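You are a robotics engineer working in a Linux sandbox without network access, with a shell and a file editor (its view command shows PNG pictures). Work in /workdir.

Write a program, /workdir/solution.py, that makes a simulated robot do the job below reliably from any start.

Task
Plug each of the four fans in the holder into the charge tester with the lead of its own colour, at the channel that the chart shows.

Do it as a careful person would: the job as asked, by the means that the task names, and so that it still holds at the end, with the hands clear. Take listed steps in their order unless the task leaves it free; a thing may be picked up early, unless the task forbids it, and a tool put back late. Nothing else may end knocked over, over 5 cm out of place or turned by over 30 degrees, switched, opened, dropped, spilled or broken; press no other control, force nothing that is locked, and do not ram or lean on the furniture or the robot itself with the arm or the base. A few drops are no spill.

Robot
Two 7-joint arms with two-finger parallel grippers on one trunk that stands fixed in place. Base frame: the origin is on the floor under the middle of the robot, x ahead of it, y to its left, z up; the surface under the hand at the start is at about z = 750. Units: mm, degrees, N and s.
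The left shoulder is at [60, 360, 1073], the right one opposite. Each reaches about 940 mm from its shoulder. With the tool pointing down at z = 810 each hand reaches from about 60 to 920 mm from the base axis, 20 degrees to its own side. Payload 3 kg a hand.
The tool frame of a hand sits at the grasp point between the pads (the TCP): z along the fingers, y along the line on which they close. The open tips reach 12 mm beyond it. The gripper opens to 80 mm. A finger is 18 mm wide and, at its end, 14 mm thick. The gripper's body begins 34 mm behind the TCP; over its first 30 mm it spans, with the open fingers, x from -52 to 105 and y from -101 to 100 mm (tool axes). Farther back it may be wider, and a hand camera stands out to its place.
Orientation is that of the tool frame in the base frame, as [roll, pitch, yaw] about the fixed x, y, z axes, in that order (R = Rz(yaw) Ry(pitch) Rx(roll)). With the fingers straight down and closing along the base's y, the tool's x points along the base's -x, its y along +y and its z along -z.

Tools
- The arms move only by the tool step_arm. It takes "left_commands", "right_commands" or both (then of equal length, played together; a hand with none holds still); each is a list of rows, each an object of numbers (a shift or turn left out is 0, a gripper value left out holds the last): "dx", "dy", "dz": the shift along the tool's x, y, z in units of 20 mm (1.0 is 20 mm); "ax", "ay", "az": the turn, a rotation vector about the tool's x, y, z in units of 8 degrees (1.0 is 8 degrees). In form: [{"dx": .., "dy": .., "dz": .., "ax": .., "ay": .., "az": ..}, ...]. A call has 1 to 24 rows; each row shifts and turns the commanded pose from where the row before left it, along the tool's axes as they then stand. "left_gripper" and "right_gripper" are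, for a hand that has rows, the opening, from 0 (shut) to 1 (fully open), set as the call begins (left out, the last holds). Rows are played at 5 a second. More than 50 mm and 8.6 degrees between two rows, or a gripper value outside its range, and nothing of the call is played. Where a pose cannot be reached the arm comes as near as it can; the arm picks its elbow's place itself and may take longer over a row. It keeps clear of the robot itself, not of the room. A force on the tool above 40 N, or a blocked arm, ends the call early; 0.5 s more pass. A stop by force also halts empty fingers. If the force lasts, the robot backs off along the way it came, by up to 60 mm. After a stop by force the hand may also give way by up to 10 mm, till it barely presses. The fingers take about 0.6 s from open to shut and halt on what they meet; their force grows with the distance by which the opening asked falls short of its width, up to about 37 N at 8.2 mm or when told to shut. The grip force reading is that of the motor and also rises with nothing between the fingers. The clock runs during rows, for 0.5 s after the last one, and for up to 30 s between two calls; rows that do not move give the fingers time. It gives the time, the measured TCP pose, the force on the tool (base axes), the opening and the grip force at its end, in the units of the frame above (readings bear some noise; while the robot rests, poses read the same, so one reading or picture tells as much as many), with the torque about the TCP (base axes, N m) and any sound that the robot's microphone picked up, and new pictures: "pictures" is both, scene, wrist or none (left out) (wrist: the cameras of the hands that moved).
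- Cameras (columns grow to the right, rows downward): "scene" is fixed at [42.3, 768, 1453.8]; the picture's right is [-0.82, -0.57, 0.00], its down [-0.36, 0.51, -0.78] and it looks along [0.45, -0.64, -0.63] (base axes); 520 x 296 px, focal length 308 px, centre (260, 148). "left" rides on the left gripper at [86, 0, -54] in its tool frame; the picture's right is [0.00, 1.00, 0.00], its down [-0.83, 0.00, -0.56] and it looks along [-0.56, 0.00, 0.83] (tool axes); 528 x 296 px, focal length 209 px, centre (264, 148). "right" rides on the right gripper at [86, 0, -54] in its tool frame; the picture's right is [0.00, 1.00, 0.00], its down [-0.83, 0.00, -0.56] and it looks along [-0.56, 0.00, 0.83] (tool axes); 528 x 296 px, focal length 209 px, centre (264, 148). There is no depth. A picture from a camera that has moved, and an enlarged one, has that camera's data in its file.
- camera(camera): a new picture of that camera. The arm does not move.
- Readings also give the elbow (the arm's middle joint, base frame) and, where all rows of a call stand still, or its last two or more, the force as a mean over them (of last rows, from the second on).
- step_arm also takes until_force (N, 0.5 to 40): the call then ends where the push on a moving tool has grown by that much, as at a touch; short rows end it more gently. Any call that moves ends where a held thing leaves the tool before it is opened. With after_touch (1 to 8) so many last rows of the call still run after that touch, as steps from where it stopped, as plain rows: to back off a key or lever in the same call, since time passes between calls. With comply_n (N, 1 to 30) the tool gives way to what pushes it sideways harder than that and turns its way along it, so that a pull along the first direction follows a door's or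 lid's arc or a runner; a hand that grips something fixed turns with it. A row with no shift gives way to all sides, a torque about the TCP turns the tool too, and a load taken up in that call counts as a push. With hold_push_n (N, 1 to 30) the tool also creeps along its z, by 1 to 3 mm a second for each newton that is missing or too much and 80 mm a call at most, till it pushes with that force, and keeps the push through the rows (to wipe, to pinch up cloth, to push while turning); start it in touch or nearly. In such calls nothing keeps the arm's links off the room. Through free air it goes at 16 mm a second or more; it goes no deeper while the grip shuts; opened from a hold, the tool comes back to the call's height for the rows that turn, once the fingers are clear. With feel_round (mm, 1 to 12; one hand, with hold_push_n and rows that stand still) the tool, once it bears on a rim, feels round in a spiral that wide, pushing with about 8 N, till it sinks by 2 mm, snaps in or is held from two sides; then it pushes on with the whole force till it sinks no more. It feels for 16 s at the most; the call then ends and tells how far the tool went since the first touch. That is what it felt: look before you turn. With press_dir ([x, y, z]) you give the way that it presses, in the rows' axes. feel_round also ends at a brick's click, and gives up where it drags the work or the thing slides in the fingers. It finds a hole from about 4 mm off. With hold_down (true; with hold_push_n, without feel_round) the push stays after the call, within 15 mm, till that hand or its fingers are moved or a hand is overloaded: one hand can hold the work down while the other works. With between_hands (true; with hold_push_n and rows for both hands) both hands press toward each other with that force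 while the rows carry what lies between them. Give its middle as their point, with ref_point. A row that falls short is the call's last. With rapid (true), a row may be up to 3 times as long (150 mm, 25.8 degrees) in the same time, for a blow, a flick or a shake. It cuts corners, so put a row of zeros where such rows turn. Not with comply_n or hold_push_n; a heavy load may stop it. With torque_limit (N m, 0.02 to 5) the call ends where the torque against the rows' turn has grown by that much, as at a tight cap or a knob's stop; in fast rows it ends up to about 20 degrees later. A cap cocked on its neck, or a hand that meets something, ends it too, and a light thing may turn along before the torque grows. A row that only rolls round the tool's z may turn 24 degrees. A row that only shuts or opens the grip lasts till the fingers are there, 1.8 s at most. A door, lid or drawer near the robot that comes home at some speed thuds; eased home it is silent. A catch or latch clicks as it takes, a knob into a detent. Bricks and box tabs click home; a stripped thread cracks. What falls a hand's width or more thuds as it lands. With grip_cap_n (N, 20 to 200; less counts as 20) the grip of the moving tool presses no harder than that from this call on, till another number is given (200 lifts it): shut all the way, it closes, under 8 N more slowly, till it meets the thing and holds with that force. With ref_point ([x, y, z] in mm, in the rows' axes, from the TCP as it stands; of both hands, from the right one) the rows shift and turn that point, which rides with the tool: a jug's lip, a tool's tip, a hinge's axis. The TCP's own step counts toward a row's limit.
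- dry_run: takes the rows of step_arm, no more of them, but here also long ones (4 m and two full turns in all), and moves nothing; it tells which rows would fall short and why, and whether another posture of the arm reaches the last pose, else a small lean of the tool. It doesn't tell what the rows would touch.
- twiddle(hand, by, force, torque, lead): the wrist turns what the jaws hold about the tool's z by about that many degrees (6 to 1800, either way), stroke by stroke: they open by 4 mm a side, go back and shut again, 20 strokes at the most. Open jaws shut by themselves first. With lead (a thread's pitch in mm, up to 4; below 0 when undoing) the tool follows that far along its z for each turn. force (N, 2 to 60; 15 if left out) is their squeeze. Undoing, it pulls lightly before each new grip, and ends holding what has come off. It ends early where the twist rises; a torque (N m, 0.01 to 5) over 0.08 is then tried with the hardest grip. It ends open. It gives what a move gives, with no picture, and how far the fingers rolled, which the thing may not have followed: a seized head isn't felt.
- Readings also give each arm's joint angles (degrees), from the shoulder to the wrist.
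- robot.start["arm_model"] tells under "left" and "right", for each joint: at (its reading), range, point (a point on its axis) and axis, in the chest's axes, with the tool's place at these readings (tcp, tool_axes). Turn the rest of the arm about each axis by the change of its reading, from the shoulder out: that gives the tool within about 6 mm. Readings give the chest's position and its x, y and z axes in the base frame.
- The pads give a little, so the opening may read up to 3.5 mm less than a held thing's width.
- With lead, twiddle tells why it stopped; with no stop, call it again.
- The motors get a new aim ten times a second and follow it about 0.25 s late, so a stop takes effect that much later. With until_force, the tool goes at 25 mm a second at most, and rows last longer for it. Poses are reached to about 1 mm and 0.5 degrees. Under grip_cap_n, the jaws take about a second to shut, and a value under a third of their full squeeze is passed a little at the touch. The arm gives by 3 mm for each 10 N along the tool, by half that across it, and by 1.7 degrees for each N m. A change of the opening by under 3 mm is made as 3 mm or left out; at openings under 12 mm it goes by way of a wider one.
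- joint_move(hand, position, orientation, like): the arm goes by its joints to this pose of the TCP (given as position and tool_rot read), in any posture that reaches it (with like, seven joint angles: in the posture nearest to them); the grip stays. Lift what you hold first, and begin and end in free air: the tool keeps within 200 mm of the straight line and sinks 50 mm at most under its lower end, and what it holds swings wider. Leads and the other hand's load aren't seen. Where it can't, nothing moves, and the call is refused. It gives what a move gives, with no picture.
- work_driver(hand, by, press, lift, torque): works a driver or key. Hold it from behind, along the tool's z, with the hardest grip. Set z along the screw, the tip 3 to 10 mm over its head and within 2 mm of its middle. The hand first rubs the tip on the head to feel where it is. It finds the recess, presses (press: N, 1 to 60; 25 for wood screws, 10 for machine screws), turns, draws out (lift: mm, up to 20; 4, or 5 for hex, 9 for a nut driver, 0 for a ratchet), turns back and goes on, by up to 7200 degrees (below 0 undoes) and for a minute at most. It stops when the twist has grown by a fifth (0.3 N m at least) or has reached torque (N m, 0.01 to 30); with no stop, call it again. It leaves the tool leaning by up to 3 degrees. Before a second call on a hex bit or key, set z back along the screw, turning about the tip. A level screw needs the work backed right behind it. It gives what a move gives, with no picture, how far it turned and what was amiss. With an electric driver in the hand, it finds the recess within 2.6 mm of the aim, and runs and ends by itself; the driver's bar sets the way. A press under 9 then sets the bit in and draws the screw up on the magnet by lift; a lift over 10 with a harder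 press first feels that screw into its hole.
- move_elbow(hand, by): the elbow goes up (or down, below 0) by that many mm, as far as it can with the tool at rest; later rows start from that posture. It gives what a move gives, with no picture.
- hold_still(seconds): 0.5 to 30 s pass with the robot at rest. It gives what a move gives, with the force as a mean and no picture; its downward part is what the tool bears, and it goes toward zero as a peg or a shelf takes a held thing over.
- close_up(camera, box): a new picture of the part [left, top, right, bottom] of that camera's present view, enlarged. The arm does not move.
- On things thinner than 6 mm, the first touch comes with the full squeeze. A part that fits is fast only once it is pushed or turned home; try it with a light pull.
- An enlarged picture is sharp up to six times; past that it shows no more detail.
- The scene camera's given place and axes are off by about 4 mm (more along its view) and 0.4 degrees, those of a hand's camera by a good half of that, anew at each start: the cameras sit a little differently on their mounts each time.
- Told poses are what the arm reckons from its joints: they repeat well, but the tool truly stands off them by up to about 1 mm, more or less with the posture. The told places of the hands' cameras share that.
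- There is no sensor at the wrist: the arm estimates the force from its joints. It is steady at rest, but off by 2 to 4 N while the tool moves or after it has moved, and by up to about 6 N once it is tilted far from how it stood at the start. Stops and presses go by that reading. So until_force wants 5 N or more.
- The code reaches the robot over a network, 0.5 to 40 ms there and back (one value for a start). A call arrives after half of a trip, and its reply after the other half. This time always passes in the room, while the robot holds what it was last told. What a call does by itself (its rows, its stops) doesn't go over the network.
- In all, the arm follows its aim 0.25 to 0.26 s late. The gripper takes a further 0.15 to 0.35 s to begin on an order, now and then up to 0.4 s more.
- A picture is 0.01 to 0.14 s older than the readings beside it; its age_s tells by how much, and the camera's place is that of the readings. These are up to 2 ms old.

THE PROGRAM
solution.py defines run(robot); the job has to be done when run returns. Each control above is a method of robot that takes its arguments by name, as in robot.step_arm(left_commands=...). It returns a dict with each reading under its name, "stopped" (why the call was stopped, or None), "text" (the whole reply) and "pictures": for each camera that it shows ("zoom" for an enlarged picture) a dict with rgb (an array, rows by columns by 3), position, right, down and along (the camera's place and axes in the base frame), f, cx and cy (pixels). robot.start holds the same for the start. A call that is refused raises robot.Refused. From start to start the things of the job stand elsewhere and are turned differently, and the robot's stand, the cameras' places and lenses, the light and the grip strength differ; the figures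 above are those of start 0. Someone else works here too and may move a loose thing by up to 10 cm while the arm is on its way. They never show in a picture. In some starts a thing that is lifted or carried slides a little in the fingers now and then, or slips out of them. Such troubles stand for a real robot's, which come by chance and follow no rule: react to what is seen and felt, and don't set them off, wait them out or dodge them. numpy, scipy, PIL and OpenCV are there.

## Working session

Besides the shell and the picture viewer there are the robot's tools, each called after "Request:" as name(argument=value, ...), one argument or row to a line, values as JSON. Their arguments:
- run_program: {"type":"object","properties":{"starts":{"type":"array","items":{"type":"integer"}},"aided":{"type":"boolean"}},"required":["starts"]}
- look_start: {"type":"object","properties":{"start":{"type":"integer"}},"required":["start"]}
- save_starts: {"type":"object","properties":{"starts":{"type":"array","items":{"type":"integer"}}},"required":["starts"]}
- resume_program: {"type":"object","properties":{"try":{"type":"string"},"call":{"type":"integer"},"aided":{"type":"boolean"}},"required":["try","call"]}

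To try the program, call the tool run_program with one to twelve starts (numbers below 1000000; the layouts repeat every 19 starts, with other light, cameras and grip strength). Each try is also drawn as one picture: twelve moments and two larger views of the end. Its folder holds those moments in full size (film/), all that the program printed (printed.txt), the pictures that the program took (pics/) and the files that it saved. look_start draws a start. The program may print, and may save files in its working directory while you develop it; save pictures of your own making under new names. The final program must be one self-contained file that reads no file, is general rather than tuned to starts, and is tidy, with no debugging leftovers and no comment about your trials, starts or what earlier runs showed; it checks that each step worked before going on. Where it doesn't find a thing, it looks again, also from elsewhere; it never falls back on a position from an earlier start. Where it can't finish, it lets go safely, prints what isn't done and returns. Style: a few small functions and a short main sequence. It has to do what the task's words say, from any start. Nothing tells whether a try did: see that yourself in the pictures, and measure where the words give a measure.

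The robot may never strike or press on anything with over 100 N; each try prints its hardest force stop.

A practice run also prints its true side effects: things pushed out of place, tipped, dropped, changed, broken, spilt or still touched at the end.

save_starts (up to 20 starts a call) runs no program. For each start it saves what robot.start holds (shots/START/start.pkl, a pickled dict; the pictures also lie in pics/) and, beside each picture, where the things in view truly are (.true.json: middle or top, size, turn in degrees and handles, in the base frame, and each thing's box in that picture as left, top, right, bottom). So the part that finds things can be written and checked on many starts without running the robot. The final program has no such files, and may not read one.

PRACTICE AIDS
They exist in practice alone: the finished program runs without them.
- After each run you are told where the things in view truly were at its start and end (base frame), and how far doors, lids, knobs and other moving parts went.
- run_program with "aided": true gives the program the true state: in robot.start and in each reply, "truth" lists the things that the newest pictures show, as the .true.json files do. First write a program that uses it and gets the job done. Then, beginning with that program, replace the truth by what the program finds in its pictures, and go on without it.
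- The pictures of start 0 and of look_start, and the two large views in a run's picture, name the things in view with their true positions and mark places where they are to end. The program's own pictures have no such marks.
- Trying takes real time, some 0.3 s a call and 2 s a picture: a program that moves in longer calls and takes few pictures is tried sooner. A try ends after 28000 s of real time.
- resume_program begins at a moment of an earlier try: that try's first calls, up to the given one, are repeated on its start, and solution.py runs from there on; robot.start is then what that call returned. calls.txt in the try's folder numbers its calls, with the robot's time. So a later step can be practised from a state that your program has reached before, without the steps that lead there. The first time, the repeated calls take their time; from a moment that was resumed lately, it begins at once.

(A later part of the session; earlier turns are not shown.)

```bash
cd /workdir && sed -n 330,760p solution.py
```

```text
def unclipped(rgb, table):
    """Gives overexposed colours back what they lost. White is far brighter than the table in green, pink isn't."""
    ratios, clipped = rgb / (table + 1), rgb > 248
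    green = np.where(clipped[..., 1], np.maximum(ratios.max(-1), 1.5), ratios[..., 1])
    red = np.where(green < 1.33, 1.55 * green, green)
    return np.maximum(rgb, clipped * table * np.dstack([red, green, green]))


def table_tones(rgb, shown, blur):
    """The tones of a top view against the bare table nearby, which takes out light and shade."""
    def smooth(image):
        small = cv2.resize(image, None, fx=0.25, fy=0.25, interpolation=cv2.INTER_AREA)
        return cv2.resize(cv2.GaussianBlur(small, (0, 0), blur / 4), image.shape[1::-1])

    rows, columns = (slice(size // 4, 3 * size // 4) for size in shown.shape)
    table = middling(rgb[rows, columns])
    grey = shown & (np.linalg.norm(tone(rgb, table)[..., 1:], axis=-1) < 0.11)
    for limit in (0.4, 0.3, 0.15):
        bare = grey & (np.linalg.norm(tone(rgb, table) * (2, 3, 3), axis=-1) < limit)
        total = smooth(np.dstack([rgb * bare[..., None], bare]).astype(np.float32))
        table = (total[..., :3] + 0.01 * table) / (total[..., 3:] + 0.01)
    return tone(unclipped(rgb, table), table)


def opened(mask, rows, columns):
    return cv2.morphologyEx(mask.astype(np.uint8), cv2.MORPH_OPEN, np.ones((rows, columns), np.uint8))


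def grown(mask, size):
    return cv2.dilate(mask.astype(np.uint8), np.ones((size, size), np.uint8)) > 0


def match(image, pattern):
    return cv2.matchTemplate(image, pattern, cv2.TM_CCORR)


def blobs(mask):
    """The connected parts of a mask, the largest first."""
    _, labels, stats, _ = cv2.connectedComponentsWithStats(mask.astype(np.uint8))
    return [labels == 1 + i for i in np.argsort(-stats[1:, cv2.CC_STAT_AREA])[:12]]


class TopView:
    """A level patch of the scene as seen in pictures from one place; later pictures count first."""

    def __init__(self, pictures, middle, half_x, half_y, step):
        self.points, self.step, self.camera = grid(middle, half_x, half_y, step), step, pictures[0]['position']
        tones = np.zeros(self.points.shape)
        self.shown = np.zeros(self.points.shape[:2], bool)
        for picture in pictures:
            shown = shows(picture, self.points)
            if shown.any():
                tones[shown] = table_tones(sample(picture, self.points), shown, 14 / step)[shown]
                self.shown |= shown
        self.strengths = strengths(tones)
        sheen = cv2.getStructuringElement(cv2.MORPH_ELLIPSE, (round(5 / step) * 2 + 1,) * 2)
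        self.strengths['black'] += cv2.morphologyEx(self.strengths['black'], cv2.MORPH_BLACKHAT, sheen) / 2
        self.shares = {colour: ramp(image, 0.33, 0.68) for colour, image in self.strengths.items()}
        self.leads = sum(self.shares.values())
        thick = np.ones((round(7 / step),) * 2, np.uint8)
        self.cables = {name: cv2.morphologyEx(share, cv2.MORPH_TOPHAT, thick) for name, share in self.shares.items()}
        self.covered = np.linalg.norm(tones, axis=-1) > 0.13
        self.slopes = np.gradient(cv2.GaussianBlur(tones * (3, 1, 1), (0, 0), 0.7), step, axis=(0, 1))

    def value(self, image, points):
        """What an image of this view holds at some points."""
        row, column = np.moveaxis((np.atleast_2d(points) - self.points[0, 0])[..., :2] / self.step, -1, 0)
        return cv2.remap(np.asarray(image, np.float32), np.atleast_2d(column).astype(np.float32),
                         np.atleast_2d(row).astype(np.float32), cv2.INTER_LINEAR)

    def others(self, colour):
        """How surely a lead of another colour lies at each point."""
        return self.leads - self.shares[colour]

    def cables_over(self, colour):
        """Where a thin cable of another colour may hide this one."""
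        return sum(cable for name, cable in self.cables.items() if name != colour)


# ---------------------------------------------------------------- the stations and the chart

def spot_station(hand, kind):
    """Roughly the middle of the front of the blue tester, or of the purple fan, or None."""
    points = grid(np.array([650, hand.pose[1], TABLE + kind.blocks[0][2]]), 330, 400, 2)
    picture = hand.look()
    tones = tone(cv2.GaussianBlur(sample(picture, points), (0, 0), 2), middling(picture['rgb']))
    mask = (tones[..., 1] < -0.15) & (tones[..., 2] > 0.15) if kind is WIDE else strengths(tones)['purple'] > 0.4
    for part in blobs(opened(mask & shows(picture, points), 10, 10))[:1]:
        return np.array([points[part][:, 0].min() + 15, points[part][:, 1].mean(), TABLE + SOCKET_HEIGHT])
    return None


def socket_score(picture, points, heading, kind, gap):
    """How much darker the inside of a socket's outline would be than its outside, at each point."""
    def level(left, up):
        offsets = Place(np.zeros(3), heading).at(0, left, up)
        return np.mean([np.log(sample(picture, points + offset)[..., 2] + 4) for offset in offsets], 0)

    (width, height), along = kind.port, np.linspace(-0.8, 0.8, 5)
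    steps = []
    for sign in (-1, 1):
        steps.append(level(sign * (width + gap), height * along) - level(sign * (width - gap), height * along))
        steps.append(level(width * along, sign * (height + gap)) - level(width * along, sign * (height - gap)))
    return (np.mean(steps, 0) + np.min(steps, 0)) / 2


def find_row(picture, middle, kind):
    """The four evenly spaced sockets near a point, from left to right."""
    points = grid(middle, 90, 240, 1)
    score = cv2.dilate(np.maximum(socket_score(picture, points, 0, kind, 1.4), 0), np.ones((3, 3)))
    lefts, best = kind.pitch * np.array([1.5, 0.5, -0.5, -1.5]), None
    for heading in np.arange(-30, 31):
        shifts = np.round(Place(np.zeros(3), heading).at(0, lefts)[:, :2]).astype(int)
        total = sum(np.sqrt(np.roll(score, -shift, (0, 1))) for shift in shifts)[45:-45]
        if best is None or total.max() > best[0]:
            best = total.max(), Place(points[45:-45][peak(total)], heading)
    return [Place(point, best[1].heading) for point in best[1].at(0, lefts)]


def measure_socket(hand, socket, kind):
    """Puts a socket's place right by a close look at it; false if it isn't there."""
    hand.align(pose_at(socket, -30, 60, 0))
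    points = grid(socket.point, 8, 8, 0.2)
    score = socket_score(hand.look_at(socket.point, 4), points, socket.heading, kind, 0.5)
    if score.max() > 0.15:
        socket.point = points[score > 0.9 * score.max()].mean(0)
    return score.max() > 0.15


def measure_row(hand, row, kind):
    """The sockets of a row as measured from close by, or None. A row that misses one is tried shifted, too."""
    for shift in (0, -kind.pitch, kind.pitch):
        sockets = [Place(socket.at(0, shift), socket.heading) for socket in row]
        if all(measure_socket(hand, socket, kind) for socket in sockets):
            across = sockets[0].point - sockets[-1].point
            return [Place(socket.point, bearing(across) - 90) for socket in sockets]
    return None


def find_sockets(hand, kind):
    """The sockets of a station from left to right, and the tones of what is above them."""
    for x, y in ((480, 0), (560, 0), (480, 200), (480, -200), (420, 0)):
        hand.move(np.array([x, y + 115 + 215 * hand.outward, 1200, 0, 0]), opening=80)
        middle = spot_station(hand, kind)
        if middle is None:
            continue
        hand.swing(np.r_[middle + (-45, 0, 105), 0, 10])
        picture = hand.look_at(middle, 1.3)
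        if sockets := measure_row(hand, find_row(picture, middle, kind), kind):
            table = middling(sample(picture, grid(np.r_[middle[0] - 60, middle[1], TABLE], 30, 100, 2)))
            tops = [middling(sample(picture, grid(socket.at(15, 0, 16), 6, 8, 1))) for socket in sockets]
            return sockets, tone(unclipped(np.array([tops]), table)[0], table)
    raise Stuck(f'the sockets for the {kind.name} plugs were not found')


def digit_scores(ink):
    """How like each digit the last character in a patch of ink is."""
    glyphs = [glyph for glyph in blobs(ink) if glyph.any(1).sum() > 0.4 * len(ink) and glyph.sum() > 3 * len(ink) / 2]
    if len(glyphs) < 2:
        return None
    rows, columns = np.nonzero(max(glyphs, key=lambda glyph: np.nonzero(glyph)[1].mean()))
    half, middle = 0.26 * np.ptp(rows), (columns.min() + columns.max()) / 2
    patch = ink[rows.min():rows.max() + 1, max(round(middle - half), 0):round(middle + half) + 1]
    seen = cv2.resize(patch.astype(np.float32), (6, 7), interpolation=cv2.INTER_AREA).ravel()
    return {digit: np.corrcoef(seen, [c == '#' for c in art.replace(' ', '')])[0, 1] for digit, art in DIGITS.items()}


def chart_bars(rgb, paper):
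    """The three long coloured bars of the chart, or None."""
    red, green, _ = np.moveaxis(rgb / (paper + 1), -1, 0)
    bars = blobs(opened((green < 0.7) | (red - green > 0.05), 5, 60))
    bars = [bar for bar in bars if bar.any(0).sum() > max(160, 6 * bar.any(1).sum())]
    bars = [bar for bar in bars if paper[bar].mean() > 0.8 * np.percentile(paper, 80)]
    for three in combinations(bars, 3):
        columns = np.array([np.flatnonzero(bar.any(0))[[0, -1]] for bar in three])
        if np.ptp(columns, axis=0).max() < 0.15 * np.ptp(columns):
            return three
    return None


def read_chart(picture):
    """The channel of each colour: the number at the end of its bar. White gets the one left over."""
    rgb = cv2.resize(picture['rgb'][::-1, ::-1], None, fx=2, fy=2)
    paper = cv2.morphologyEx(rgb, cv2.MORPH_CLOSE, np.ones((35, 35), np.uint8))
    bars, darkness, scores = chart_bars(rgb, paper), 1 - rgb[..., 1] / (paper[..., 1] + 1), []
    for bar in bars or []:
        length, right = bar.any(0).sum(), np.flatnonzero(bar.any(0))[-1]
        row = np.nonzero(bar[:, right - 20:])[0].mean()
        top, bottom = max(int(row - 0.16 * length), 0), int(row + 0.06 * length)
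        patch = darkness[top:bottom, right + 4:right + int(0.42 * length)]
        scores.append(digit_scores(patch > 0.55 * patch.max()) if patch.size else None)
    if not bars or None in scores:
        return None
    tones = np.array([tone(middling(rgb[bar]), middling(paper[bar])) for bar in bars]) + TONES['white']
    colours = name_colours(tones, ('pink', 'purple', 'black')) + ('white',)
    channels = max(permutations(DIGITS), key=lambda order: sum(score[d] for score, d in zip(scores, order)))
    if all(score[d] == max(score.values()) > 0.4 for score, d in zip(scores, channels)):
        return dict(zip(colours, channels))
    return None


def find_chart(hand, socket):
    """Looks for the chart behind the tester until it reads clearly."""
    for left, up, zoom in ((-20, 290, 1.6), (40, 320, 1.4), (-120, 320, 1.4), (160, 320, 1.4), (0, 380, 1.2)):
        hand.move(pose_at(socket, 20, up, 30, left))
        channels = read_chart(hand.look_at(socket.at(305, left, 95), zoom))
        if channels:
            return channels
    raise Stuck('the chart could not be read')


# ---------------------------------------------------------------- plugs on the table

@lru_cache(maxsize=None)
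def plug_pattern(kind, heading, lean, step):
    """Weights that sum a colour's share to about 1 on a plug of it and to little anywhere else."""
    points = grid(np.zeros(3), RIM, RIM, step)
    levels = [Place(up * np.r_[lean, 0], heading).offsets(points) for up in (-1, 0, 1)]

    def outside(back, front, width):
        return np.min([np.maximum(np.maximum(back - ahead, ahead - front), abs(left) - width / 2)
                       for ahead, left in levels], 0)

    half = kind.length / 2
    body = outside(-half, half, kind.width)
    inside = ramp(body, 0, -1)
    band = ramp(body, 0, 1) * ramp(body, 4, 3) * (outside(-40, 0, 7) > 0) * (outside(0, 40, kind.tip[1]) > 0.5)
    return (inside / inside.sum() - band / band.sum()).astype(np.float32)


def body_scores(view, colour, kind, points, headings, lean=(0, 0)):
    """How well a plug's body fits at each heading and each point of a grid, but for the grid's rim.

    Dark colours are tried at several levels, since sheen can make a plug as light as the shadow beside it.
    """
    strength, hidden = view.value(view.strengths[colour], points), view.value(view.cables_over(colour), points)
    levels = (0.24, 0.36, 0.55) if colour in ('black', 'purple') else (0.45,)
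    levels = [ramp(strength, 0.8 * level, 1.25 * level) for level in levels]
    scores = []
    for heading in headings:
        pattern = plug_pattern(kind, heading, lean, round(points[1, 0, 0] - points[0, 0, 0], 1))
        seen = np.max([match(level, pattern) for level in levels], 0)
        scores.append(seen * (1 + np.minimum(match(hidden, np.maximum(pattern, 0)), 0.3)))
    return np.array(scores)


@lru_cache(maxsize=None)
def outline_patterns(kind, heading, lean, step):
    """Weights along the edges of a plug's top and tip: those that run across it, and those that run along it."""
    def line(across, along, length):
        return ramp(abs(across), 1, 0.2) * (abs(along) < length / 2)

    points, half, (tip, tip_width) = grid(np.zeros(3), RIM, RIM, step), kind.length / 2, kind.tip
    ahead, left = Place(np.zeros(3), heading).offsets(points)
    tip_ahead, tip_left = Place(-0.8 * np.r_[lean, 0], heading).offsets(points)
    ends = line(ahead - half, left, kind.width - 2) + line(tip_ahead - half - tip, tip_left, tip_width)
    sides = (line(abs(left) - kind.width / 2, ahead, kind.length)
             + line(abs(tip_left) - tip_width / 2, tip_ahead - half - tip / 2, tip))
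    return [(pattern / pattern.sum()).astype(np.float32) for pattern in (ends, sides)]


def outline_scores(view, kind, points, headings, lean):
    """How well a plug's outline lies on sharp edges, which soft shadows and sheen don't have."""
    tops = points + 1.3 * np.r_[lean, 0]
    slopes, scores = np.stack([view.value(slope, tops) for slope in view.slopes], -1), []
    for heading in headings:
        edges = ramp(np.linalg.norm(slopes @ turned(heading)[:2, :2], axis=-2), 0.02, 0.1).astype(np.float32)
        patterns = outline_patterns(kind, heading, lean, view.step)
        scores.append(np.mean([match(edges[..., i], patterns[i]) for i in (0, 1)], 0))
    return np.array(scores)


def cable_score(view, colour, kind, plug):
    """Near 1 where a cable leaves at the back of a plug and none goes on from its tip."""
    radius, angle = np.mgrid[4:24:2, -0.7:0.7:0.04]
    along, across = kind.length / 2 + radius * np.cos(angle), radius * np.sin(angle)
    behind, ahead = (ramp(view.value(view.strengths[colour], plug.at(way, across)).max(1), 0.2, 0.55).mean()
                     for way in (-along, along + kind.tip[0]))
    return behind - ahead


def foreign_score(view, colour, kind, plug):
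    """Near 1 where a plug's body is mostly of other colours, more than cables across it would make it."""
    along, across = np.mgrid[-0.45:0.46:0.05, -0.4:0.41:0.1]
    body = plug.at(along * kind.length, across * kind.width)
    return ramp(view.value(view.others(colour), body).mean(), 0.3, 0.8)


def fit_plug(view, colour, kind, plug, turns, reach):
    """The score and place of the plug that fits a view best, near a guess."""
    near = np.r_[plug.point[:2], view.points[0, 0, 2]]
    lean = tuple(np.round((kind.height / 2 - 1) * (near - view.camera)[:2] / (view.camera - near)[2]))
    headings = plug.heading + turns
    points = grid(near, RIM + reach, RIM + reach, view.step)
    scores = (0.35 * body_scores(view, colour, kind, points, headings, lean)
              + 0.5 * outline_scores(view, kind, points, headings, lean))
    best, row, column = peak(scores)
    plug = Place(grid(near, reach, reach, view.step)[row, column], headings[best])
    score = scores.max() + 0.15 * cable_score(view, colour, kind, plug) - 0.35 * foreign_score(view, colour, kind, plug)
    return score, plug


def fit_either_way(view, end, plug, turns, reach):
    """The best fit of an end's plug, lying flat or, as is less likely, standing on its edge."""
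    flat, upright = (fit_plug(view, end.colour, kind, plug, turns, reach) for kind in (end.kind, end.kind.on_edge()))
    return flat if flat[0] > upright[0] - 0.1 else (upright[0] - 0.1, upright[1])


def plug_guesses(view, end, allowed):
    """The few places in the allowed part of a view that look most like the plug of an end."""
    headings, points = np.arange(0, 180, 15), view.points[::2, ::2]
    scores = body_scores(view, end.colour, end.kind, points, headings)
    points = points[RIM // 2:-RIM // 2, RIM // 2:-RIM // 2]
    best, guesses = scores.max(0) * view.value(allowed, points), []
    for row, column in np.argwhere((best > 0.35) & (best == cv2.dilate(best, np.ones((9, 9))))):
        for turn in (0, 180):
            guess = Place(points[row, column], end.unwound(headings[scores[:, row, column].argmax()] + turn))
            if all(np.linalg.norm(guess.point - decoy) > 12 for decoy in end.decoys):
                guesses.append((0.7 * best[row, column] + 0.3 * cable_score(view, end.colour, end.kind, guess), guess))
    return [guess for score, guess in sorted(guesses, key=lambda guess: -guess[0])[:6] if score > 0.35]


def find_plug(view, end, allowed, ends):
    """Where the plug of an end lies, or None. The lead's other plug, while loose, fits the other kind better."""
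    other = next(other for other in ends if other.socket is end.far_socket)
    fits, turns = [], np.arange(-12, 13, 4)
    for guess in plug_guesses(view, end, allowed):
        score, plug = fit_either_way(view, end, guess, turns, 15)
        if not other.plugged:
            score -= 3 * max(fit_plug(view, end.colour, other.kind, guess, turns, 15)[0] - score - 0.08, 0)
        beyond = (200, 100) if other.plugged else (280, 160)
        fits.append((score - 0.25 * ramp(np.linalg.norm(plug.point - end.far_socket.point), *beyond), plug))
    score, plug = max(fits, key=lambda fit: fit[0], default=(0, None))
    return plug if score > 0.62 else None


def cable_places(view, colour, allowed):
    """Places all along the fairly straight stretches of a cable, each with the way that it runs there."""
    cable = cv2.GaussianBlur(view.cables[colour], (0, 0), 1.5)
    x, y = np.gradient(cable)
    cos, sin, total = (cv2.GaussianBlur(image, (0, 0), 6) for image in (x * x - y * y, 2 * x * y, x * x + y * y))
    found = allowed & (cable > 0.55) & (np.hypot(cos, sin) > 0.75 * total)
    headings = np.degrees(np.arctan2(sin, cos)) / 2 + 90
    return [Place(point, heading) for point, heading in zip(view.points[found][::13], headings[found][::13])]


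# ---------------------------------------------------------------- choosing a grasp

def opening_for(kind, grasp):
    return kind.length + kind.tip[0] + 12 if grasp.pinch else kind.width + 8


def standing(tips, yaw, tilt):
    """The pose at which the fingertips stand on the table at a point."""
    pose = np.array([0, 0, 0, yaw, tilt], float)
    axes = tool_axes(pose)
    pose[:3] = np.r_[tips[:2], TABLE + 9 * abs(axes[2, 0])] - 12 * axes[:, 2]
    return pose


def grasp_pose(plug, kind, grasp):
    """The pose at which the fingertips stand on the table beside a plug."""
    yaw = plug.heading + grasp.turn
    if not grasp.pinch:
        return standing(plug.at(-0.07 * kind.length), yaw, grasp.tilt)
    middle = Place(plug.at(kind.tip[0] / 2), yaw)
    return standing(middle.at(np.sign(grasp.tilt) * (4 - abs(grasp.tilt) / 7.5)), yaw, grasp.tilt)


def home_pose(end, grasp):
    """The pose at which a plug that was taken from the table is right in its socket."""
    home = Place(end.socket.at(-end.kind.length / 2), end.socket.heading)
    return grasp_pose(home, end.kind, grasp) + (SOCKET_HEIGHT - end.kind.height / 2) * UP


@lru_cache(maxsize=None)
def underside(opening):
    """Points on the underside of the hand, in the tool's axes."""
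    def sheet(x, y, z):
        return [(a, b, z) for a in np.linspace(*x, 5) for b in np.linspace(*y, int(np.ptp(y) / 8) + 2)]

    half = opening / 2
    fingers = [sheet((-9, 9), (side * half, side * (half + thick)), z)
               for side in (-1, 1) for thick, z in ((14, 12), (16, -6), (21, -15), (26, -25))]
    body = sheet((-18, 18), (-100, 100), -35) + sheet((-30, 30), (-100, 100), -70)
    wrist = [sheet((-54, -18), (-17, 17), z) for z in range(-45, -120, -10)]
    camera = sheet((18, 100), (-45, 45), -49)
    return np.array(sum(fingers + wrist, body + camera))


def station_front(ends, kind):
    sockets = [end.socket for end in ends if end.kind is kind]
    return Place(np.mean([socket.point for socket in sockets], 0), sockets[0].heading)


class Room:
    """A survey of the table before one station: what lies on it and how high things stand."""

    def __init__(self, hand, ends, kind, left=0.0):
        self.hand, self.ends = hand, ends
        front, left = station_front(ends, kind), left + 50 * hand.outward
        hand.swing(pose_at(front, -80, 205, -28, left))
        hand.align(pose_at(front, -80, 205, -28, left), opening=0)
        pictures = [hand.look(), hand.look([104, 30, 424, 210])]
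        self.view = TopView(pictures, np.r_[front.at(-130, left)[:2], TABLE + 4], 220, 340, 1)
        self.heights = np.zeros(self.view.shown.shape)
        for kind in (SMALL, WIDE):
            for back, half, height in kind.blocks:
                self.raise_box(self.heights, station_front(ends, kind), back, 180, half, height)
        fans, tester = (station_front(ends, kind) for kind in (SMALL, WIDE))
        between = Place((fans.point + tester.point) / 2, fans.heading)
        self.raise_box(self.heights, between, 0, 180, np.linalg.norm(fans.point - between.point), 20)
        self.add_bulky_things()

    def raise_box(self, heights, place, back, front, half, height):
        ahead, left = place.offsets(self.view.points)
        np.maximum(heights, height * ((ahead > back) & (ahead < front) & (abs(left) < half)), out=heights)

    def add_bulky_things(self):
        """Finds the table's outline, and counts whatever is broad and stands on it as in the way."""
        unlike = self.view.covered | ~self.view.shown
        broad = sum((part for part in blobs(opened(unlike, 23, 23)) if part.sum() > 2500), np.zeros_like(unlike))
        beyond = cv2.morphologyEx(broad.astype(np.uint8), cv2.MORPH_CLOSE, np.ones((1, 241), np.uint8))
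        bare, outline = opened(~unlike & (beyond == 0), 5, 5), np.zeros_like(beyond)
        for part in blobs(grown(bare, 13))[:1]:
            cv2.fillConvexPoly(outline, cv2.convexHull(cv2.findNonZero(bare * part)), 1)
        upright = cv2.dilate(outline, np.ones((121, 1), np.uint8), anchor=(0, 120)) > 0
        bulky = opened(broad & self.view.shown & upright & ~grown(self.heights > 0, 41), 23, 23)
        self.table = upright & (self.heights == 0) & ~grown(bulky, 25)
```

```bash
cd /workdir && sed -n 760,1175p solution.py
```

```text
        self.table = upright & (self.heights == 0) & ~grown(bulky, 25)
        self.heights = np.maximum(self.heights, 70.0 * bulky)

    def with_plugs(self, more):
        """The heights of things when some more ends are in their sockets."""
        heights = self.heights.copy()
        for end in [end for end in self.ends if end.plugged] + more:
            self.raise_box(heights, end.socket, -end.kind.length - 20, 0, end.kind.width / 2 + 4, SOCKET_HEIGHT + 5)
        return heights.astype(np.float32)

    def admits(self, pose, opening, heights):
        """Whether the hand can come down to a pose."""
        points = pose[:3] + underside(opening) @ tool_axes(pose).T
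        below = self.view.value(heights, points)[0]
        body = underside(opening)[:, 2] < -30
        return not np.any(((below > 0) | body) & (points[:, 2] < TABLE + below + 2))

    def clutter(self, place, colour, opening):
        """How much of other leads lies between the fingers or where they come down, in square cm."""
        points = place.at(*np.mgrid[-10:10, -opening / 2 - 12:opening / 2 + 12])
        return self.view.value(self.view.others(colour), points).sum() / 100

    def grasps(self, plug, end, heights, pinch):
        """The grasps of one sort for which there is room round a plug, the handiest first."""
        if pinch:
            ways = product((-90, 90, -270, 270), (0, -8, 8, -16, 16), (-15, 15, -25, 25, 30, -35, -45))
        else:
            ways = ((turn, 0, -tilt if turn else tilt) for turn in (0, -180, 180) for tilt in (end.kind.tilt, 15, 25))
        found = []
        for turn, skew, tilt in ways:
            grasp = Grasp(pinch, turn + skew, tilt)
            pose = grasp_pose(plug, end.kind, grasp)
            handy = abs(pose[3]) <= 100 if pinch else -200 < self.hand.outward * pose[3] < 150
            if handy and self.admits(pose, opening_for(end.kind, grasp), heights):
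                cost = abs(tilt) + 2 * abs(skew) + 40 * (abs(turn) == 180) + 25 * end.misses.count(grasp)
                found.append((cost + 100 * (not self.hand.reaches(pose + HOVER * UP)), grasp))
        return [grasp for _, grasp in sorted(found, key=lambda item: item[0])]

    def grasp_for(self, plug, end, pinch):
        """The handiest grasp of one sort that the arm can carry out, or None."""
        for grasp in self.grasps(plug, end, self.with_plugs([]), pinch)[:12]:
            pose = grasp_pose(plug, end.kind, grasp)
            onward = [] if pinch else [pose + 40 * UP, home_pose(end, grasp)]
            if self.hand.can_follow([pose + HOVER * UP, pose] + onward):
                return grasp
        return None

    def footing(self, place, tilt):
        """The cost and the opening with which the fingertips come down on the barest table round a place."""
        def cost(opening):
            half = 10 - EDGE_SHIFT * abs(tilt)
            ahead, left = np.mgrid[-half:half, opening / 2 - 2:opening / 2 + 15]
            points = np.vstack([place.at(ahead, left), place.at(ahead, -left)])
            return opening + 5 * self.view.value(self.view.leads, points).sum()

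        return min((cost(opening), opening) for opening in (16, 26, 40, 56))

    def drag(self, end, point, plug_point):
        """Where to draw a cable from a point, away from the station but not so far that its plug leaves the table,
        and how many seated leads lie across the way."""
        ahead, left = end.socket.offsets(point)
        ahead = max(np.clip(ahead - 70, -250, -180), ahead - 215 - end.socket.offsets(plug_point)[0])
        goal = end.socket.at(ahead, left - 50 * self.hand.outward)
        seated = [self.view.shares[other.colour] for other in self.ends if other.plugged and other.kind is end.kind]
        return goal, sum(self.view.value(share, np.linspace(point, goal, 150)).max() for share in seated)

    def cable_grasp(self, end, near):
        """The pose and opening to take the cable of an end close to a point and the place to draw it to, or None."""
        heights, found = self.with_plugs([]), []
        for place in cable_places(self.view, end.colour, self.table):
            distance = np.linalg.norm((place.point - near)[:2])
            if not 32 < distance < 260 or np.linalg.norm(place.point - end.far_socket.point) < 130:
                continue
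            goal, crossed = self.drag(end, place.point, near)
            distance += 200 * crossed + 100 * sum(np.linalg.norm(place.point - decoy) < 25 for decoy in end.decoys)
            for skew, tilt in product((0, -30, 30, -45, 45, -60, 60), (0, 15, 25, -20)):
                foot = Place(place.point, (place.heading + skew + 90) % 180 - 90)
                pose = standing(foot.at(EDGE_SHIFT * tilt), foot.heading, tilt)
                if self.hand.reaches(pose + HOVER * UP) and self.admits(pose, 56, heights):
                    cost, opening = self.footing(foot, tilt)
                    cost += distance + abs(skew) + abs(tilt) + 100 * self.clutter(foot, end.colour, opening)
                    found.append((cost, pose, opening, goal))
        for _, pose, opening, goal in sorted(found, key=lambda item: item[0])[:12]:
            if self.hand.can_follow([pose + HOVER * UP, pose]):
                return pose, opening, goal
        return None

    def overlap(self, points, earlier, margin):
        """How far some points are inside the stretch that the lead of an end will cover once it is in."""
        return np.maximum(margin - self.hand.outward * earlier.socket.offsets(points)[1], 0)

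    def free_spot(self, end, plugs):
        """A clear place to lay a plug, from which it can be taken by its sides when its turn comes.

        With each try that has failed, the lead is drawn out further, so that it comes to lie flat.
        """
        view, plug = self.view, plugs[end]
        busy = np.maximum(view.others(end.colour), grown(~self.table, 51)).astype(np.float32)
        points = view.points[::8, ::8].reshape(-1, 3)
        cost = view.value(1500 * cv2.blur(busy, (48, 48)) + 800 * cv2.GaussianBlur(busy, (0, 0), 8), points)[0]
        cost += 0.5 * np.linalg.norm(points - plug.point, axis=-1) + np.maximum(end.socket.offsets(points)[0] + 160, 0)
        cost += 2 * np.maximum(300 - np.linalg.norm((points - self.hand.shoulder)[:, :2], axis=-1), 0)
        spans, span = (np.linalg.norm(where - end.far_socket.point, axis=-1) for where in (points, plug.point))
        cost += 1.5 * np.maximum(min(span + 50 * end.tries, LEAD_SPAN) - spans, 0) + 1000 * (spans > LEAD_SPAN)
        earlier = list(plugs)[:list(plugs).index(end)]
        if earlier:
            cost += 4 * self.overlap(points, earlier[-1], 60)
        anchor = Place(plug.point, bearing(end.far_socket.at(-130) - plug.point)).at(300)
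        for other in plugs.values():
            if other is not plug:
                cost += 4 * np.maximum(35 - distance_to_lines(other.point, anchor, points), 0)
                cost += 12 * np.maximum(55 - np.linalg.norm(points - other.point, axis=-1), 0)
        heights = self.with_plugs(earlier)
        for point in points[np.argsort(cost)[:1200]]:
            spot = Place(point, end.unwound(bearing(point - anchor)))
            grasps = self.grasps(Place(point + (12, 0, 0), spot.heading), end, heights, False)
            if self.hand.reaches(np.r_[point + (-10, 0, HOVER + 8), 0, 0]) and any(g.turn == 0 for g in grasps):
                return spot
        return plug


# ---------------------------------------------------------------- handling a plug

def touch_down(hand, pose):
    """Lowers the hand till it touches, at about a pose, and eases off; false if it met something higher."""
    if not (hand.move(pose + 35 * UP) and hand.align(pose + 10 * UP, step=5, until_force=10)):
        return False
    hand.move(pose - 2 * UP, step=0.8, until_force=5)
    hand.move(hand.pose + 1 * UP)
    return hand.pose[2] < pose[2] + 7.5


def stroke_down(hand, pose, kind):
    """Slides the fingers down a plug's sides, from as high as they find it, so that it lies flat between them
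    even where its cable tips it. False if something is in their way."""
    hand.move(pose + 35 * UP)
    for height in (kind.height + 1.5, 0.55 * kind.height):
        if not hand.align(pose + height * UP, step=4, until_force=10):
            break
        if hand.grip(kind.width - 1.5) > kind.width - 0.6 or height < kind.height:
            hand.move(pose - 6 * UP, step=0.8, until_force=18)
        if hand.pose[2] < pose[2] + 0.7 * kind.height:
            return True
        hand.grip(kind.width + 8)
    return False


def holds(hand, kind, grasp):
    if grasp.pinch:
        return kind.length - 3.5 < hand.width < kind.length + kind.tip[0] + 3
    return kind.height - 2 < hand.width < kind.width + 2


def holds_square(hand, kind):
    return kind.width - 2.2 < hand.width < kind.width + 0.6


def pick(hand, end, guess, grasp):
    """Takes a last close look at a plug and grips it; gives its place, or None."""
    kind = end.kind
    if not hand.move(grasp_pose(guess, kind, grasp) + HOVER * UP, opening=opening_for(kind, grasp)):
        return None
    view = TopView([hand.look_at(guess.point, 1.8)], np.r_[guess.point[:2], TABLE + kind.height / 2], 50, 50, 0.5)
    score, plug = fit_either_way(view, end, guess, np.arange(-12, 13, 2), 14)
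    pose = grasp_pose(plug, kind, grasp)
    if score < 0.58:
        end.decoys.append(guess.point)
    elif touch_down(hand, pose) if grasp.pinch else stroke_down(hand, pose, kind):
        hand.grip(0)
        if holds(hand, kind, grasp):
            return plug
        hand.grip(opening_for(kind, grasp))
    return None


def set_down(hand, end, spot, grasp):
    """Carries the plug in the hand to a spot on the table; true if it got there."""
    for tilt in (np.clip(grasp.tilt, -25, 25), grasp.tilt / 3, 0):
        pose = grasp_pose(spot, end.kind, Grasp(grasp.pinch, grasp.turn, tilt))
        if hand.reaches(pose + 40 * UP):
            break
    hand.move(np.r_[hand.pose[:2], max(hand.pose[2], pose[2] + 40), hand.pose[3:]], step=15)
    hand.move(np.r_[pose[:2], hand.pose[2], pose[3:]], step=15)
    return hand.holding() and touch_down(hand, pose)


def topple(hand, kind, side):
    """Tips over the plug that stands on its edge between the fingers, with an upward sweep of one of them."""
    across = np.r_[side * hand.axes[:, 1], 0, 0]
    start = hand.pose + (hand.grip(kind.width + 26) - kind.height - 1) / 2 * across + 0.4 * kind.width * UP
    if hand.move(start, step=5, until_force=10):
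        hand.move(start + 0.7 * kind.width * (across + 0.7 * UP), step=1, until_force=10)


def roll_over(hand, kind, side):
    """Rolls the plug that stands on its edge between the fingers flat under their tips, and grips it before a
    twisted cable can tip it back."""
    foot, way = hand.pose, side * 0.9 * (kind.width + kind.height)
    press = partial(hand.play, hold_push_n=6, press_dir=(-hand.axes[2]).tolist())
    hand.grip(kind.width + 8)
    hand.move(foot + (kind.width + 5) * UP)
    if hand.align(foot - np.r_[way / 2 * hand.axes[:, 1], 0, 0] + (kind.width + 3) * UP, opening=0):
        press([{}] * 10 + [{'dy': way / 20 / 30}] * 30)
        press([{}] * 6, kind.width + 24)
    if hand.pose[2] < foot[2] + kind.height / 2:
        hand.grip(0)


def tug(hand, end, pose, opening, goal):
    """Draws a plug that can't be gripped out into the open by its cable."""
    end.moves += 1
    end.misses.clear()
    end.decoys.append(np.r_[pose[:2], TABLE])
    if hand.move(pose + HOVER * UP, opening=opening) and touch_down(hand, pose):
        hand.grip(0)
        if hand.holding() and hand.move(hand.pose + 15 * UP, step=5, until_force=10):
            hand.move(standing(goal, pose[3], 0) + 15 * UP, step=10, until_force=10)
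        hand.grip(opening)


def carry(hand, end, home):
    """Brings the plug in the hand before its socket.

    On a way back along its own cable it swings wide, or the slack would coil up and twist the lead.
    """
    hand.move(hand.pose + 40 * UP, step=18)
    goal, path = Place(home[:3], end.socket.heading), []
    ahead, left = goal.offsets(hand.pose[:3])
    for out in np.arange(min(70 + 0.55 * hand.outward * left, 215), max(-ahead, 130), -10):
        wide = np.r_[goal.at(-out, 0.85 * left, 5), home[3:]]
        if hand.reaches(wide):
            path.append(wide)
            break
    path += [home - 60 * end.inward + 30 * UP, home - 35 * end.inward + 20 * UP]
    return not hand.reply['stopped'] and all(hand.move(pose, step=18) for pose in path)


def push(hand, end, rows, **options):
    hand.play([{}] * rows, hold_push_n=24, press_dir=(hand.axes.T @ end.inward[:3]).tolist(), **options)


def let_go(hand, end, grasp):
    """Leaves a plug in its socket."""
    hand.grip(opening_for(end.kind, grasp))
    hand.move(hand.pose - 12 * end.inward + 45 * UP, step=12)


def insert(hand, end, plug, grasp):
    """Carries the plug in the hand to its socket and pushes it in; true if it snapped home."""
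    kind, inward = end.kind, end.inward
    home = home_pose(end, grasp) + (hand.pose[2] - grasp_pose(plug, kind, grasp)[2]) * UP
    if not carry(hand, end, home):
        return False
    for spiral in (4, 7):
        if not (holds_square(hand, kind) and hand.move(home - 25 * inward, step=10)):
            return False
        hand.align(home - (kind.tip[0] + 3.5) * inward, step=4, until_force=12)
        hand.sounds.discard('snap')
        hand.move(home + 5 * inward, step=1, until_force=15)
        if 'snap' not in hand.sounds and holds_square(hand, kind):
            push(hand, end, 3, feel_round=spiral)
        if 'snap' not in hand.sounds and holds_square(hand, kind):
            push(hand, end, 8)
        if 'snap' in hand.sounds:
            let_go(hand, end, grasp)
            return True
        hand.move(hand.pose - 20 * inward, step=5)
    return False


def press_home(hand, end):
    """Grips a plug in its socket and pushes it fully home; false if the fingers find none there."""
    grasp = Grasp(False, 0, end.kind.tilt)
    pose = home_pose(end, grasp) - 2 * end.inward + 2 * UP
    hand.move(pose - 10 * end.inward + 45 * UP, opening=opening_for(end.kind, grasp))
    hand.move(pose + 20 * UP)
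    hand.move(pose, step=4, until_force=6)
    there = hand.grip(0) > end.kind.width - 2.2
    if holds_square(hand, end.kind):
        push(hand, end, 8)
    let_go(hand, end, grasp)
    return there


def handle(room, plugs, end, grasp, relocate):
    """Picks up the plug of an end and puts it in its socket or, failing that or if told so, on a free spot."""
    hand = room.hand
    plug = pick(hand, end, plugs[end], grasp)
    if plug is None:
        end.misses.append(grasp)
        return
    for other in room.ends:
        del other.decoys[:-2]
    end.moves += relocate
    end.tries += not relocate
    if hand.width < end.kind.height + 1 and set_down(hand, end, room.free_spot(end, plugs), grasp):
        (topple if end.tries < 3 else roll_over)(hand, end.kind, (-1) ** end.tries)
    end.plugged = not relocate and holds_square(hand, end.kind) and insert(hand, end, plug, grasp)
    if not end.plugged and hand.holding():
        set_down(hand, end, room.free_spot(end, plugs), grasp)
        hand.grip(opening_for(end.kind, grasp))


def in_the_way(room, plugs, end):
    """Whether a plug has to be moved before the others go in, or else be buried or walled in by them."""
    plug, first = plugs[end], next(iter(plugs))
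    heights = room.with_plugs([other for other in plugs if other is not end])
    walled_in = not any(room.grasps(plug, end, heights, pinch) for pinch in (False, True))
    buried = end is not first and room.overlap(plug.point, first, 35) > 0
    return walled_in and end.moves < 4 or buried and end.moves < 2


def next_move(room, plugs):
    """What is best done next with some plugs, as a function that does it, or None."""
    options = []
    for rank, (end, plug) in enumerate(plugs.items()):
        urgent = in_the_way(room, plugs, end)
        cost = rank / 2 - 12 if urgent else 3 * rank
        options.append((cost + 5 + 1.5 * end.moves, end, None, True))
        for pinch in (False, True):
            opening = opening_for(end.kind, Grasp(pinch, 0, 0))
            clutter = room.clutter(Place(plug.point, plug.heading + 90 * pinch), end.colour, opening)
            wear = end.tries + pinch * (1 + 1.5 * end.moves) + 2 * sum(miss.pinch == pinch for miss in end.misses)
            options.append((cost + 1.5 * clutter + wear, end, pinch, pinch or urgent and rank > 0))
    for _, end, pinch, relocate in sorted(options, key=lambda option: option[0]):
        if pinch is None and (hold := room.cable_grasp(end, plugs[end].point)):
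            return partial(tug, room.hand, end, *hold)
        if pinch is not None and (grasp := room.grasp_for(plugs[end], end, pinch)):
            return partial(handle, room, plugs, end, grasp, relocate)
    return None


def survey(hand, kind, ends, loose):
    """Looks for some loose plugs, from other places too if need be, and gives the next move or None.

    If none of them shows, a tug at a cable may bring one to light.
    """
    for left in (0, -120, 120, 0):
        room = Room(hand, ends, kind, left)
        plugs = {end: plug for end in loose if (plug := find_plug(room.view, end, room.table, ends))}
        if move := next_move(room, plugs):
            return move
    for end in loose:
        if end.moves < 6 and (hold := room.cable_grasp(end, end.socket.point)):
            del end.decoys[:-2]
            return partial(tug, hand, end, *hold)
    return None


def plug_in(hand, kind, ends):
    """Plugs in the loose ends of one kind, those nearest the other station first, unless a plug pops out."""
    mine = sorted((end for end in ends if end.kind is kind), key=lambda end: end.socket.point[1] * hand.outward)
    for _ in range(30):
        loose = [end for end in mine if not end.plugged]
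        move = loose and 'pop' not in hand.sounds and survey(hand, kind, ends, loose)
        if not move:
            break
        move()
    hand.stow()


def press_all(hand, kind, ends):
    """Makes sure of the plugs of one kind: leads that were moved later may have tugged at them."""
    hand.swing(pose_at(station_front(ends, kind), -40, 110, 0))
    for end in ends:
        if end.kind is kind and end.plugged:
            end.plugged = press_home(hand, end)
    hand.stow()


def plan_ends(left, right):
    """Finds the sockets and reads the chart; gives the eight ends of the four leads."""
    left.stow()
    channels, _ = find_sockets(right, WIDE)
    chart = find_chart(right, channels[0])
    right.stow()
    fans, tones = find_sockets(left, SMALL)
    ends = []
    for colour, fan in zip(name_colours(tones, TONES), fans):
        channel = channels[chart[colour] - 1]
        ends += [End(colour, SMALL, fan, channel), End(colour, WIDE, channel, fan)]
    return ends


def connect(left, right, ends):
    """Plugs in all ends, and goes over them again until a last check finds each one home."""
    for _ in range(5):
        plug_in(left, SMALL, ends)
        plug_in(right, WIDE, ends)
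        left.sounds.clear()
        press_all(right, WIDE, ends)
        press_all(left, SMALL, ends)
        if all(end.plugged for end in ends) and 'pop' not in left.sounds:
            return
        for end in ends:
            end.moves = 0


def run(robot):
    sounds, ends = set(), []
    left, right = Hand(robot, 'left', sounds), Hand(robot, 'right', sounds)
    try:
        left.calibrate()
        right.calibrate()
        ends = plan_ends(left, right)
        connect(left, right, ends)
    except (Stuck, robot.Refused) as trouble:
        print(f'Stopped early: {trouble}.')
        for hand in (left, right):
            hand.grip(40)
            hand.stow()
    if not ends:
        print('Not done: none of the fans is plugged in.')
    for end in ends:
        if not end.plugged:
            print(f'Not done: the {end.kind.name} {end.colour} plug is not in its socket.')
```

```bash
cd /workdir && cat > solution.py <<'EOF'
def run(robot):
    print(robot.start.get('stopped'))
    print(robot.start.get('text'))
EOF
ls runs | tail -20; head -5 runs/052_start3040/calls.txt; cat runs/052_start3040/printed.txt | head; ls runs/052_start3040
```

```text
050_start3026
050_start3027
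050_start3028
050_start3029
050_start3030
050_start3031
051_start3026
052_start3032
052_start3033
052_start3034
052_start3035
052_start3036
052_start3037
052_start3038
052_start3039
052_start3040
052_start3050
053_start3035
053_start3036
053_start3040
1 2.7 s step_arm
2 2.8 s close_up
3 5.3 s step_arm
4 5.4 s close_up
5 6.8 s joint_move
calls.txt
film
film.png
pics
printed.txt
solution.py
```

Request:
resume_program(
  try="052_start3040",
  call=57,
)

```text
start 3040: the program ran to its end; ended at 81 s after 0 calls; force stops 2, the hardest at 58 N; side effects: ct black lead a is still touched; picture: runs/054_start3040/film.png
truly, at the start (base frame, mm): white lead middle [447.0, 53.0, 753.0]; small white plug middle [405.0, 312.0, 754.0], turned 8.0 degrees; wide white plug middle [495.0, -208.0, 754.0], turned -170.0 degrees; pink lead middle [401.0, 237.0, 753.0]; small pink plug middle [394.0, 496.0, 754.0], turned -2.0 degrees; wide pink plug middle [391.0, -25.0, 755.0], turned 171.0 degrees; purple lead middle [450.0, 110.0, 752.0]; small purple plug middle [459.0, 374.0, 754.0], turned -2.0 degrees; wide purple plug middle [438.0, -157.0, 754.0], turned 178.0 degrees; black lead middle [381.0, 115.0, 752.0]; small black plug middle [373.0, 376.0, 754.0], turned 3.0 degrees; wide black plug middle [384.0, -150.0, 754.0], turned -178.0 degrees; wiring chart middle [813.0, 127.0, 883.0], turned -90.0 degrees; pink test fan middle [598.0, 314.0, 804.0], turned -180.0 degrees; white test fan middle [598.0, 390.0, 804.0], turned -180.0 degrees; purple test fan middle [598.0, 238.0, 804.0], turned -180.0 degrees
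truly, at the end (base frame, mm): white lead middle [447.0, 53.0, 753.0]; small white plug middle [405.0, 312.0, 754.0], turned 8.0 degrees; wide white plug middle [495.0, -208.0, 754.0], turned -170.0 degrees; pink lead middle [402.0, 236.0, 753.0]; small pink plug middle [394.0, 496.0, 754.0], turned -2.0 degrees; wide pink plug middle [391.0, -27.0, 754.0], turned 170.0 degrees; purple lead middle [450.0, 110.0, 752.0]; small purple plug middle [459.0, 374.0, 754.0], turned -2.0 degrees; wide purple plug middle [438.0, -157.0, 754.0], turned 178.0 degrees; black lead middle [381.0, 115.0, 752.0]; small black plug middle [372.0, 375.0, 754.0], turned 4.0 degrees; wide black plug middle [384.0, -150.0, 754.0], turned -178.0 degrees; white test fan middle [598.0, 390.0, 804.0], turned -180.0 degrees; pink test fan middle [598.0, 314.0, 804.0], turned -180.0 degrees; red tape gun middle [459.0, 624.0, 779.0], turned 10.0 degrees; purple test fan middle [598.0, 238.0, 804.0], turned -180.0 degrees
stopped in row 1 (left hand): the force on the tool passed its limit at 40 N (the readings are from after the stop); the commanded pose is now the measured one
t: 81.1
left_position: [372.5, 368.9, 762.4]
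left_tool_rot: [179.7, 0.0, -85.9]
left_force: [0.2, 1.5, 0.9]
left_mean force: [-11.94, -10.5, 39.4]
left_wrist_torque: [-0.15, 0.07, 0.02]
left_grip_width: 11.2
left_gripper_force: 43.3
left_joint angles: [-98.1, -39.8, 119.6, 158.5, 90.9, 34.0, 31.2]
left_elbow: [164.0, 139.0, 1290.1]
right_position: [480.2, -480.1, 1099.8]
right_tool_rot: [-180.0, -0.1, -179.9]
right_force: [-1.4, -3.7, 3.1]
right_mean force: [-1.75, -1.26, 2.92]
right_wrist_torque: [0.29, 0.07, 0.18]
right_grip_width: 79.6
right_gripper_force: 0.2
right_joint angles: [6.3, -21.8, -20.3, 135.8, -8.3, 65.1, -9.2]
right_elbow: [18.0, -393.0, 1395.1]
left joints allow a turn about the tool's z of: [240.0, -80.0]
chest position: [-0.1, -0.4, 1073.0]
chest axes: [[1.0, 0.0, 0.0], [0.0, 1.0, 0.0003], [0.0, -0.0003, 1.0]]
stops so far: 2, the hardest at 58 N
stopped in row 1 (left hand): the force on the tool passed its limit at 40 N (the readings are from after the stop); the commanded pose is now the measured one
```

Request:
resume_program(
  try="052_start3040",
  call=56,
)

```text
start 3040: the program ran to its end; ended at 81 s after 0 calls; force stops 1, the hardest at 58 N; side effects: ct black lead a is still touched; picture: runs/055_start3040/film.png
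truly, at the start (base frame, mm): white lead middle [447.0, 53.0, 753.0]; small white plug middle [405.0, 312.0, 754.0], turned 8.0 degrees; wide white plug middle [495.0, -208.0, 754.0], turned -170.0 degrees; pink lead middle [401.0, 237.0, 753.0]; small pink plug middle [394.0, 496.0, 754.0], turned -2.0 degrees; wide pink plug middle [391.0, -25.0, 755.0], turned 171.0 degrees; purple lead middle [450.0, 110.0, 752.0]; small purple plug middle [459.0, 374.0, 754.0], turned -2.0 degrees; wide purple plug middle [438.0, -157.0, 754.0], turned 178.0 degrees; black lead middle [381.0, 115.0, 752.0]; small black plug middle [373.0, 376.0, 754.0], turned 3.0 degrees; wide black plug middle [384.0, -150.0, 754.0], turned -178.0 degrees; wiring chart middle [813.0, 127.0, 883.0], turned -90.0 degrees; pink test fan middle [598.0, 314.0, 804.0], turned -180.0 degrees; white test fan middle [598.0, 390.0, 804.0], turned -180.0 degrees; purple test fan middle [598.0, 238.0, 804.0], turned -180.0 degrees
truly, at the end (base frame, mm): white lead middle [447.0, 53.0, 753.0]; small white plug middle [405.0, 312.0, 754.0], turned 8.0 degrees; wide white plug middle [495.0, -208.0, 754.0], turned -170.0 degrees; pink lead middle [401.0, 237.0, 753.0]; small pink plug middle [394.0, 496.0, 754.0], turned -2.0 degrees; wide pink plug middle [391.0, -26.0, 755.0], turned 171.0 degrees; purple lead middle [450.0, 110.0, 752.0]; small purple plug middle [459.0, 374.0, 754.0], turned -2.0 degrees; wide purple plug middle [438.0, -157.0, 754.0], turned 178.0 degrees; black lead middle [381.0, 115.0, 752.0]; small black plug middle [372.0, 376.0, 755.0], turned 4.0 degrees; wide black plug middle [384.0, -150.0, 754.0], turned -178.0 degrees; white test fan middle [598.0, 390.0, 804.0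], turned -180.0 degrees; pink test fan middle [598.0, 314.0, 804.0], turned -180.0 degrees; red tape gun middle [459.0, 624.0, 779.0], turned 10.0 degrees; purple test fan middle [598.0, 238.0, 804.0], turned -180.0 degrees
stopped in row 14 (left hand): the force on the tool passed its limit at 58 N (the readings are from after the stop); the commanded pose is now the measured one
t: 80.5
left_position: [371.9, 369.6, 763.7]
left_tool_rot: [179.6, 0.1, -85.9]
left_force: [-0.6, 4.2, 2.0]
left_wrist_torque: [-0.38, 0.03, -0.01]
left_grip_width: 11.7
left_gripper_force: 8.2
left_joint angles: [-97.8, -39.6, 119.2, 158.7, 90.2, 33.9, 31.7]
left_elbow: [162.9, 140.1, 1290.9]
right_position: [480.2, -479.3, 1100.1]
right_tool_rot: [-179.9, -0.1, -179.9]
right_force: [-0.2, -0.3, 3.4]
right_wrist_torque: [-0.13, 0.1, -0.01]
right_grip_width: 79.6
right_gripper_force: 0.0
right_joint angles: [6.3, -21.8, -20.3, 135.8, -8.2, 65.1, -9.2]
right_elbow: [18.0, -392.9, 1394.9]
left joints allow a turn about the tool's z of: [240.0, -80.0]
chest position: [-0.2, 0.2, 1073.0]
chest axes: [[1.0, 0.0, 0.0001], [0.0, 1.0, -0.0003], [-0.0001, 0.0003, 1.0]]
stops so far: 1, the hardest at 58 N
stopped in row 14 (left hand): the force on the tool passed its limit at 58 N (the readings are from after the stop); the commanded pose is now the measured one
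```

Request:
resume_program(
  try="052_start3040",
  call=55,
)

```text
start 3040: the program ran to its end; ended at 77 s after 0 calls; force stops 0; side effects: ct black lead a is still touched; picture: runs/056_start3040/film.png
truly, at the start (base frame, mm): white lead middle [447.0, 53.0, 753.0]; small white plug middle [405.0, 312.0, 754.0], turned 8.0 degrees; wide white plug middle [495.0, -208.0, 754.0], turned -170.0 degrees; pink lead middle [401.0, 237.0, 753.0]; small pink plug middle [394.0, 496.0, 754.0], turned -2.0 degrees; wide pink plug middle [391.0, -25.0, 755.0], turned 171.0 degrees; purple lead middle [450.0, 110.0, 752.0]; small purple plug middle [459.0, 374.0, 754.0], turned -2.0 degrees; wide purple plug middle [438.0, -157.0, 754.0], turned 178.0 degrees; black lead middle [381.0, 115.0, 752.0]; small black plug middle [373.0, 376.0, 754.0], turned 3.0 degrees; wide black plug middle [384.0, -150.0, 754.0], turned -178.0 degrees; wiring chart middle [813.0, 127.0, 883.0], turned -90.0 degrees; pink test fan middle [598.0, 314.0, 804.0], turned -180.0 degrees; white test fan middle [598.0, 390.0, 804.0], turned -180.0 degrees; purple test fan middle [598.0, 238.0, 804.0], turned -180.0 degrees
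truly, at the end (base frame, mm): white lead middle [447.0, 53.0, 753.0]; small white plug middle [405.0, 312.0, 754.0], turned 8.0 degrees; wide white plug middle [495.0, -208.0, 754.0], turned -170.0 degrees; pink lead middle [401.0, 237.0, 753.0]; small pink plug middle [394.0, 496.0, 754.0], turned -2.0 degrees; wide pink plug middle [391.0, -25.0, 754.0], turned 171.0 degrees; purple lead middle [450.0, 110.0, 752.0]; small purple plug middle [459.0, 374.0, 754.0], turned -2.0 degrees; wide purple plug middle [438.0, -157.0, 754.0], turned 178.0 degrees; black lead middle [381.0, 115.0, 752.0]; small black plug middle [373.0, 377.0, 754.0], turned 3.0 degrees; wide black plug middle [384.0, -150.0, 754.0], turned -178.0 degrees; white test fan middle [598.0, 390.0, 804.0], turned -180.0 degrees; pink test fan middle [598.0, 314.0, 804.0], turned -180.0 degrees; red tape gun middle [459.0, 624.0, 779.0], turned 10.0 degrees; purple test fan middle [598.0, 238.0, 804.0], turned -180.0 degrees
None
t: 77.3
left_position: [373.3, 370.1, 766.4]
left_tool_rot: [-179.7, 0.1, -86.0]
left_force: [-0.2, 1.4, -0.4]
left_mean force: [-0.21, 1.42, -0.22]
left_wrist_torque: [-0.04, 0.04, -0.01]
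left_grip_width: 11.4
left_gripper_force: 6.5
left_joint angles: [-97.4, -39.1, 118.7, 158.9, 90.8, 33.3, 31.1]
left_elbow: [161.0, 141.0, 1293.1]
right_position: [480.3, -479.8, 1099.8]
right_tool_rot: [-179.9, -0.1, -179.9]
right_force: [-0.1, -1.1, 4.0]
right_mean force: [-0.17, -0.98, 4.12]
right_wrist_torque: [0.19, 0.0, -0.06]
right_grip_width: 79.6
right_gripper_force: 0.2
right_joint angles: [6.3, -21.8, -20.3, 135.8, -8.3, 65.1, -9.2]
right_elbow: [18.0, -393.0, 1395.1]
left joints allow a turn about the tool's z of: [240.0, -80.0]
chest position: [-0.1, -0.1, 1073.0]
chest axes: [[1.0, 0.0, 0.0], [0.0, 1.0, 0.0], [0.0, 0.0, 1.0]]
```

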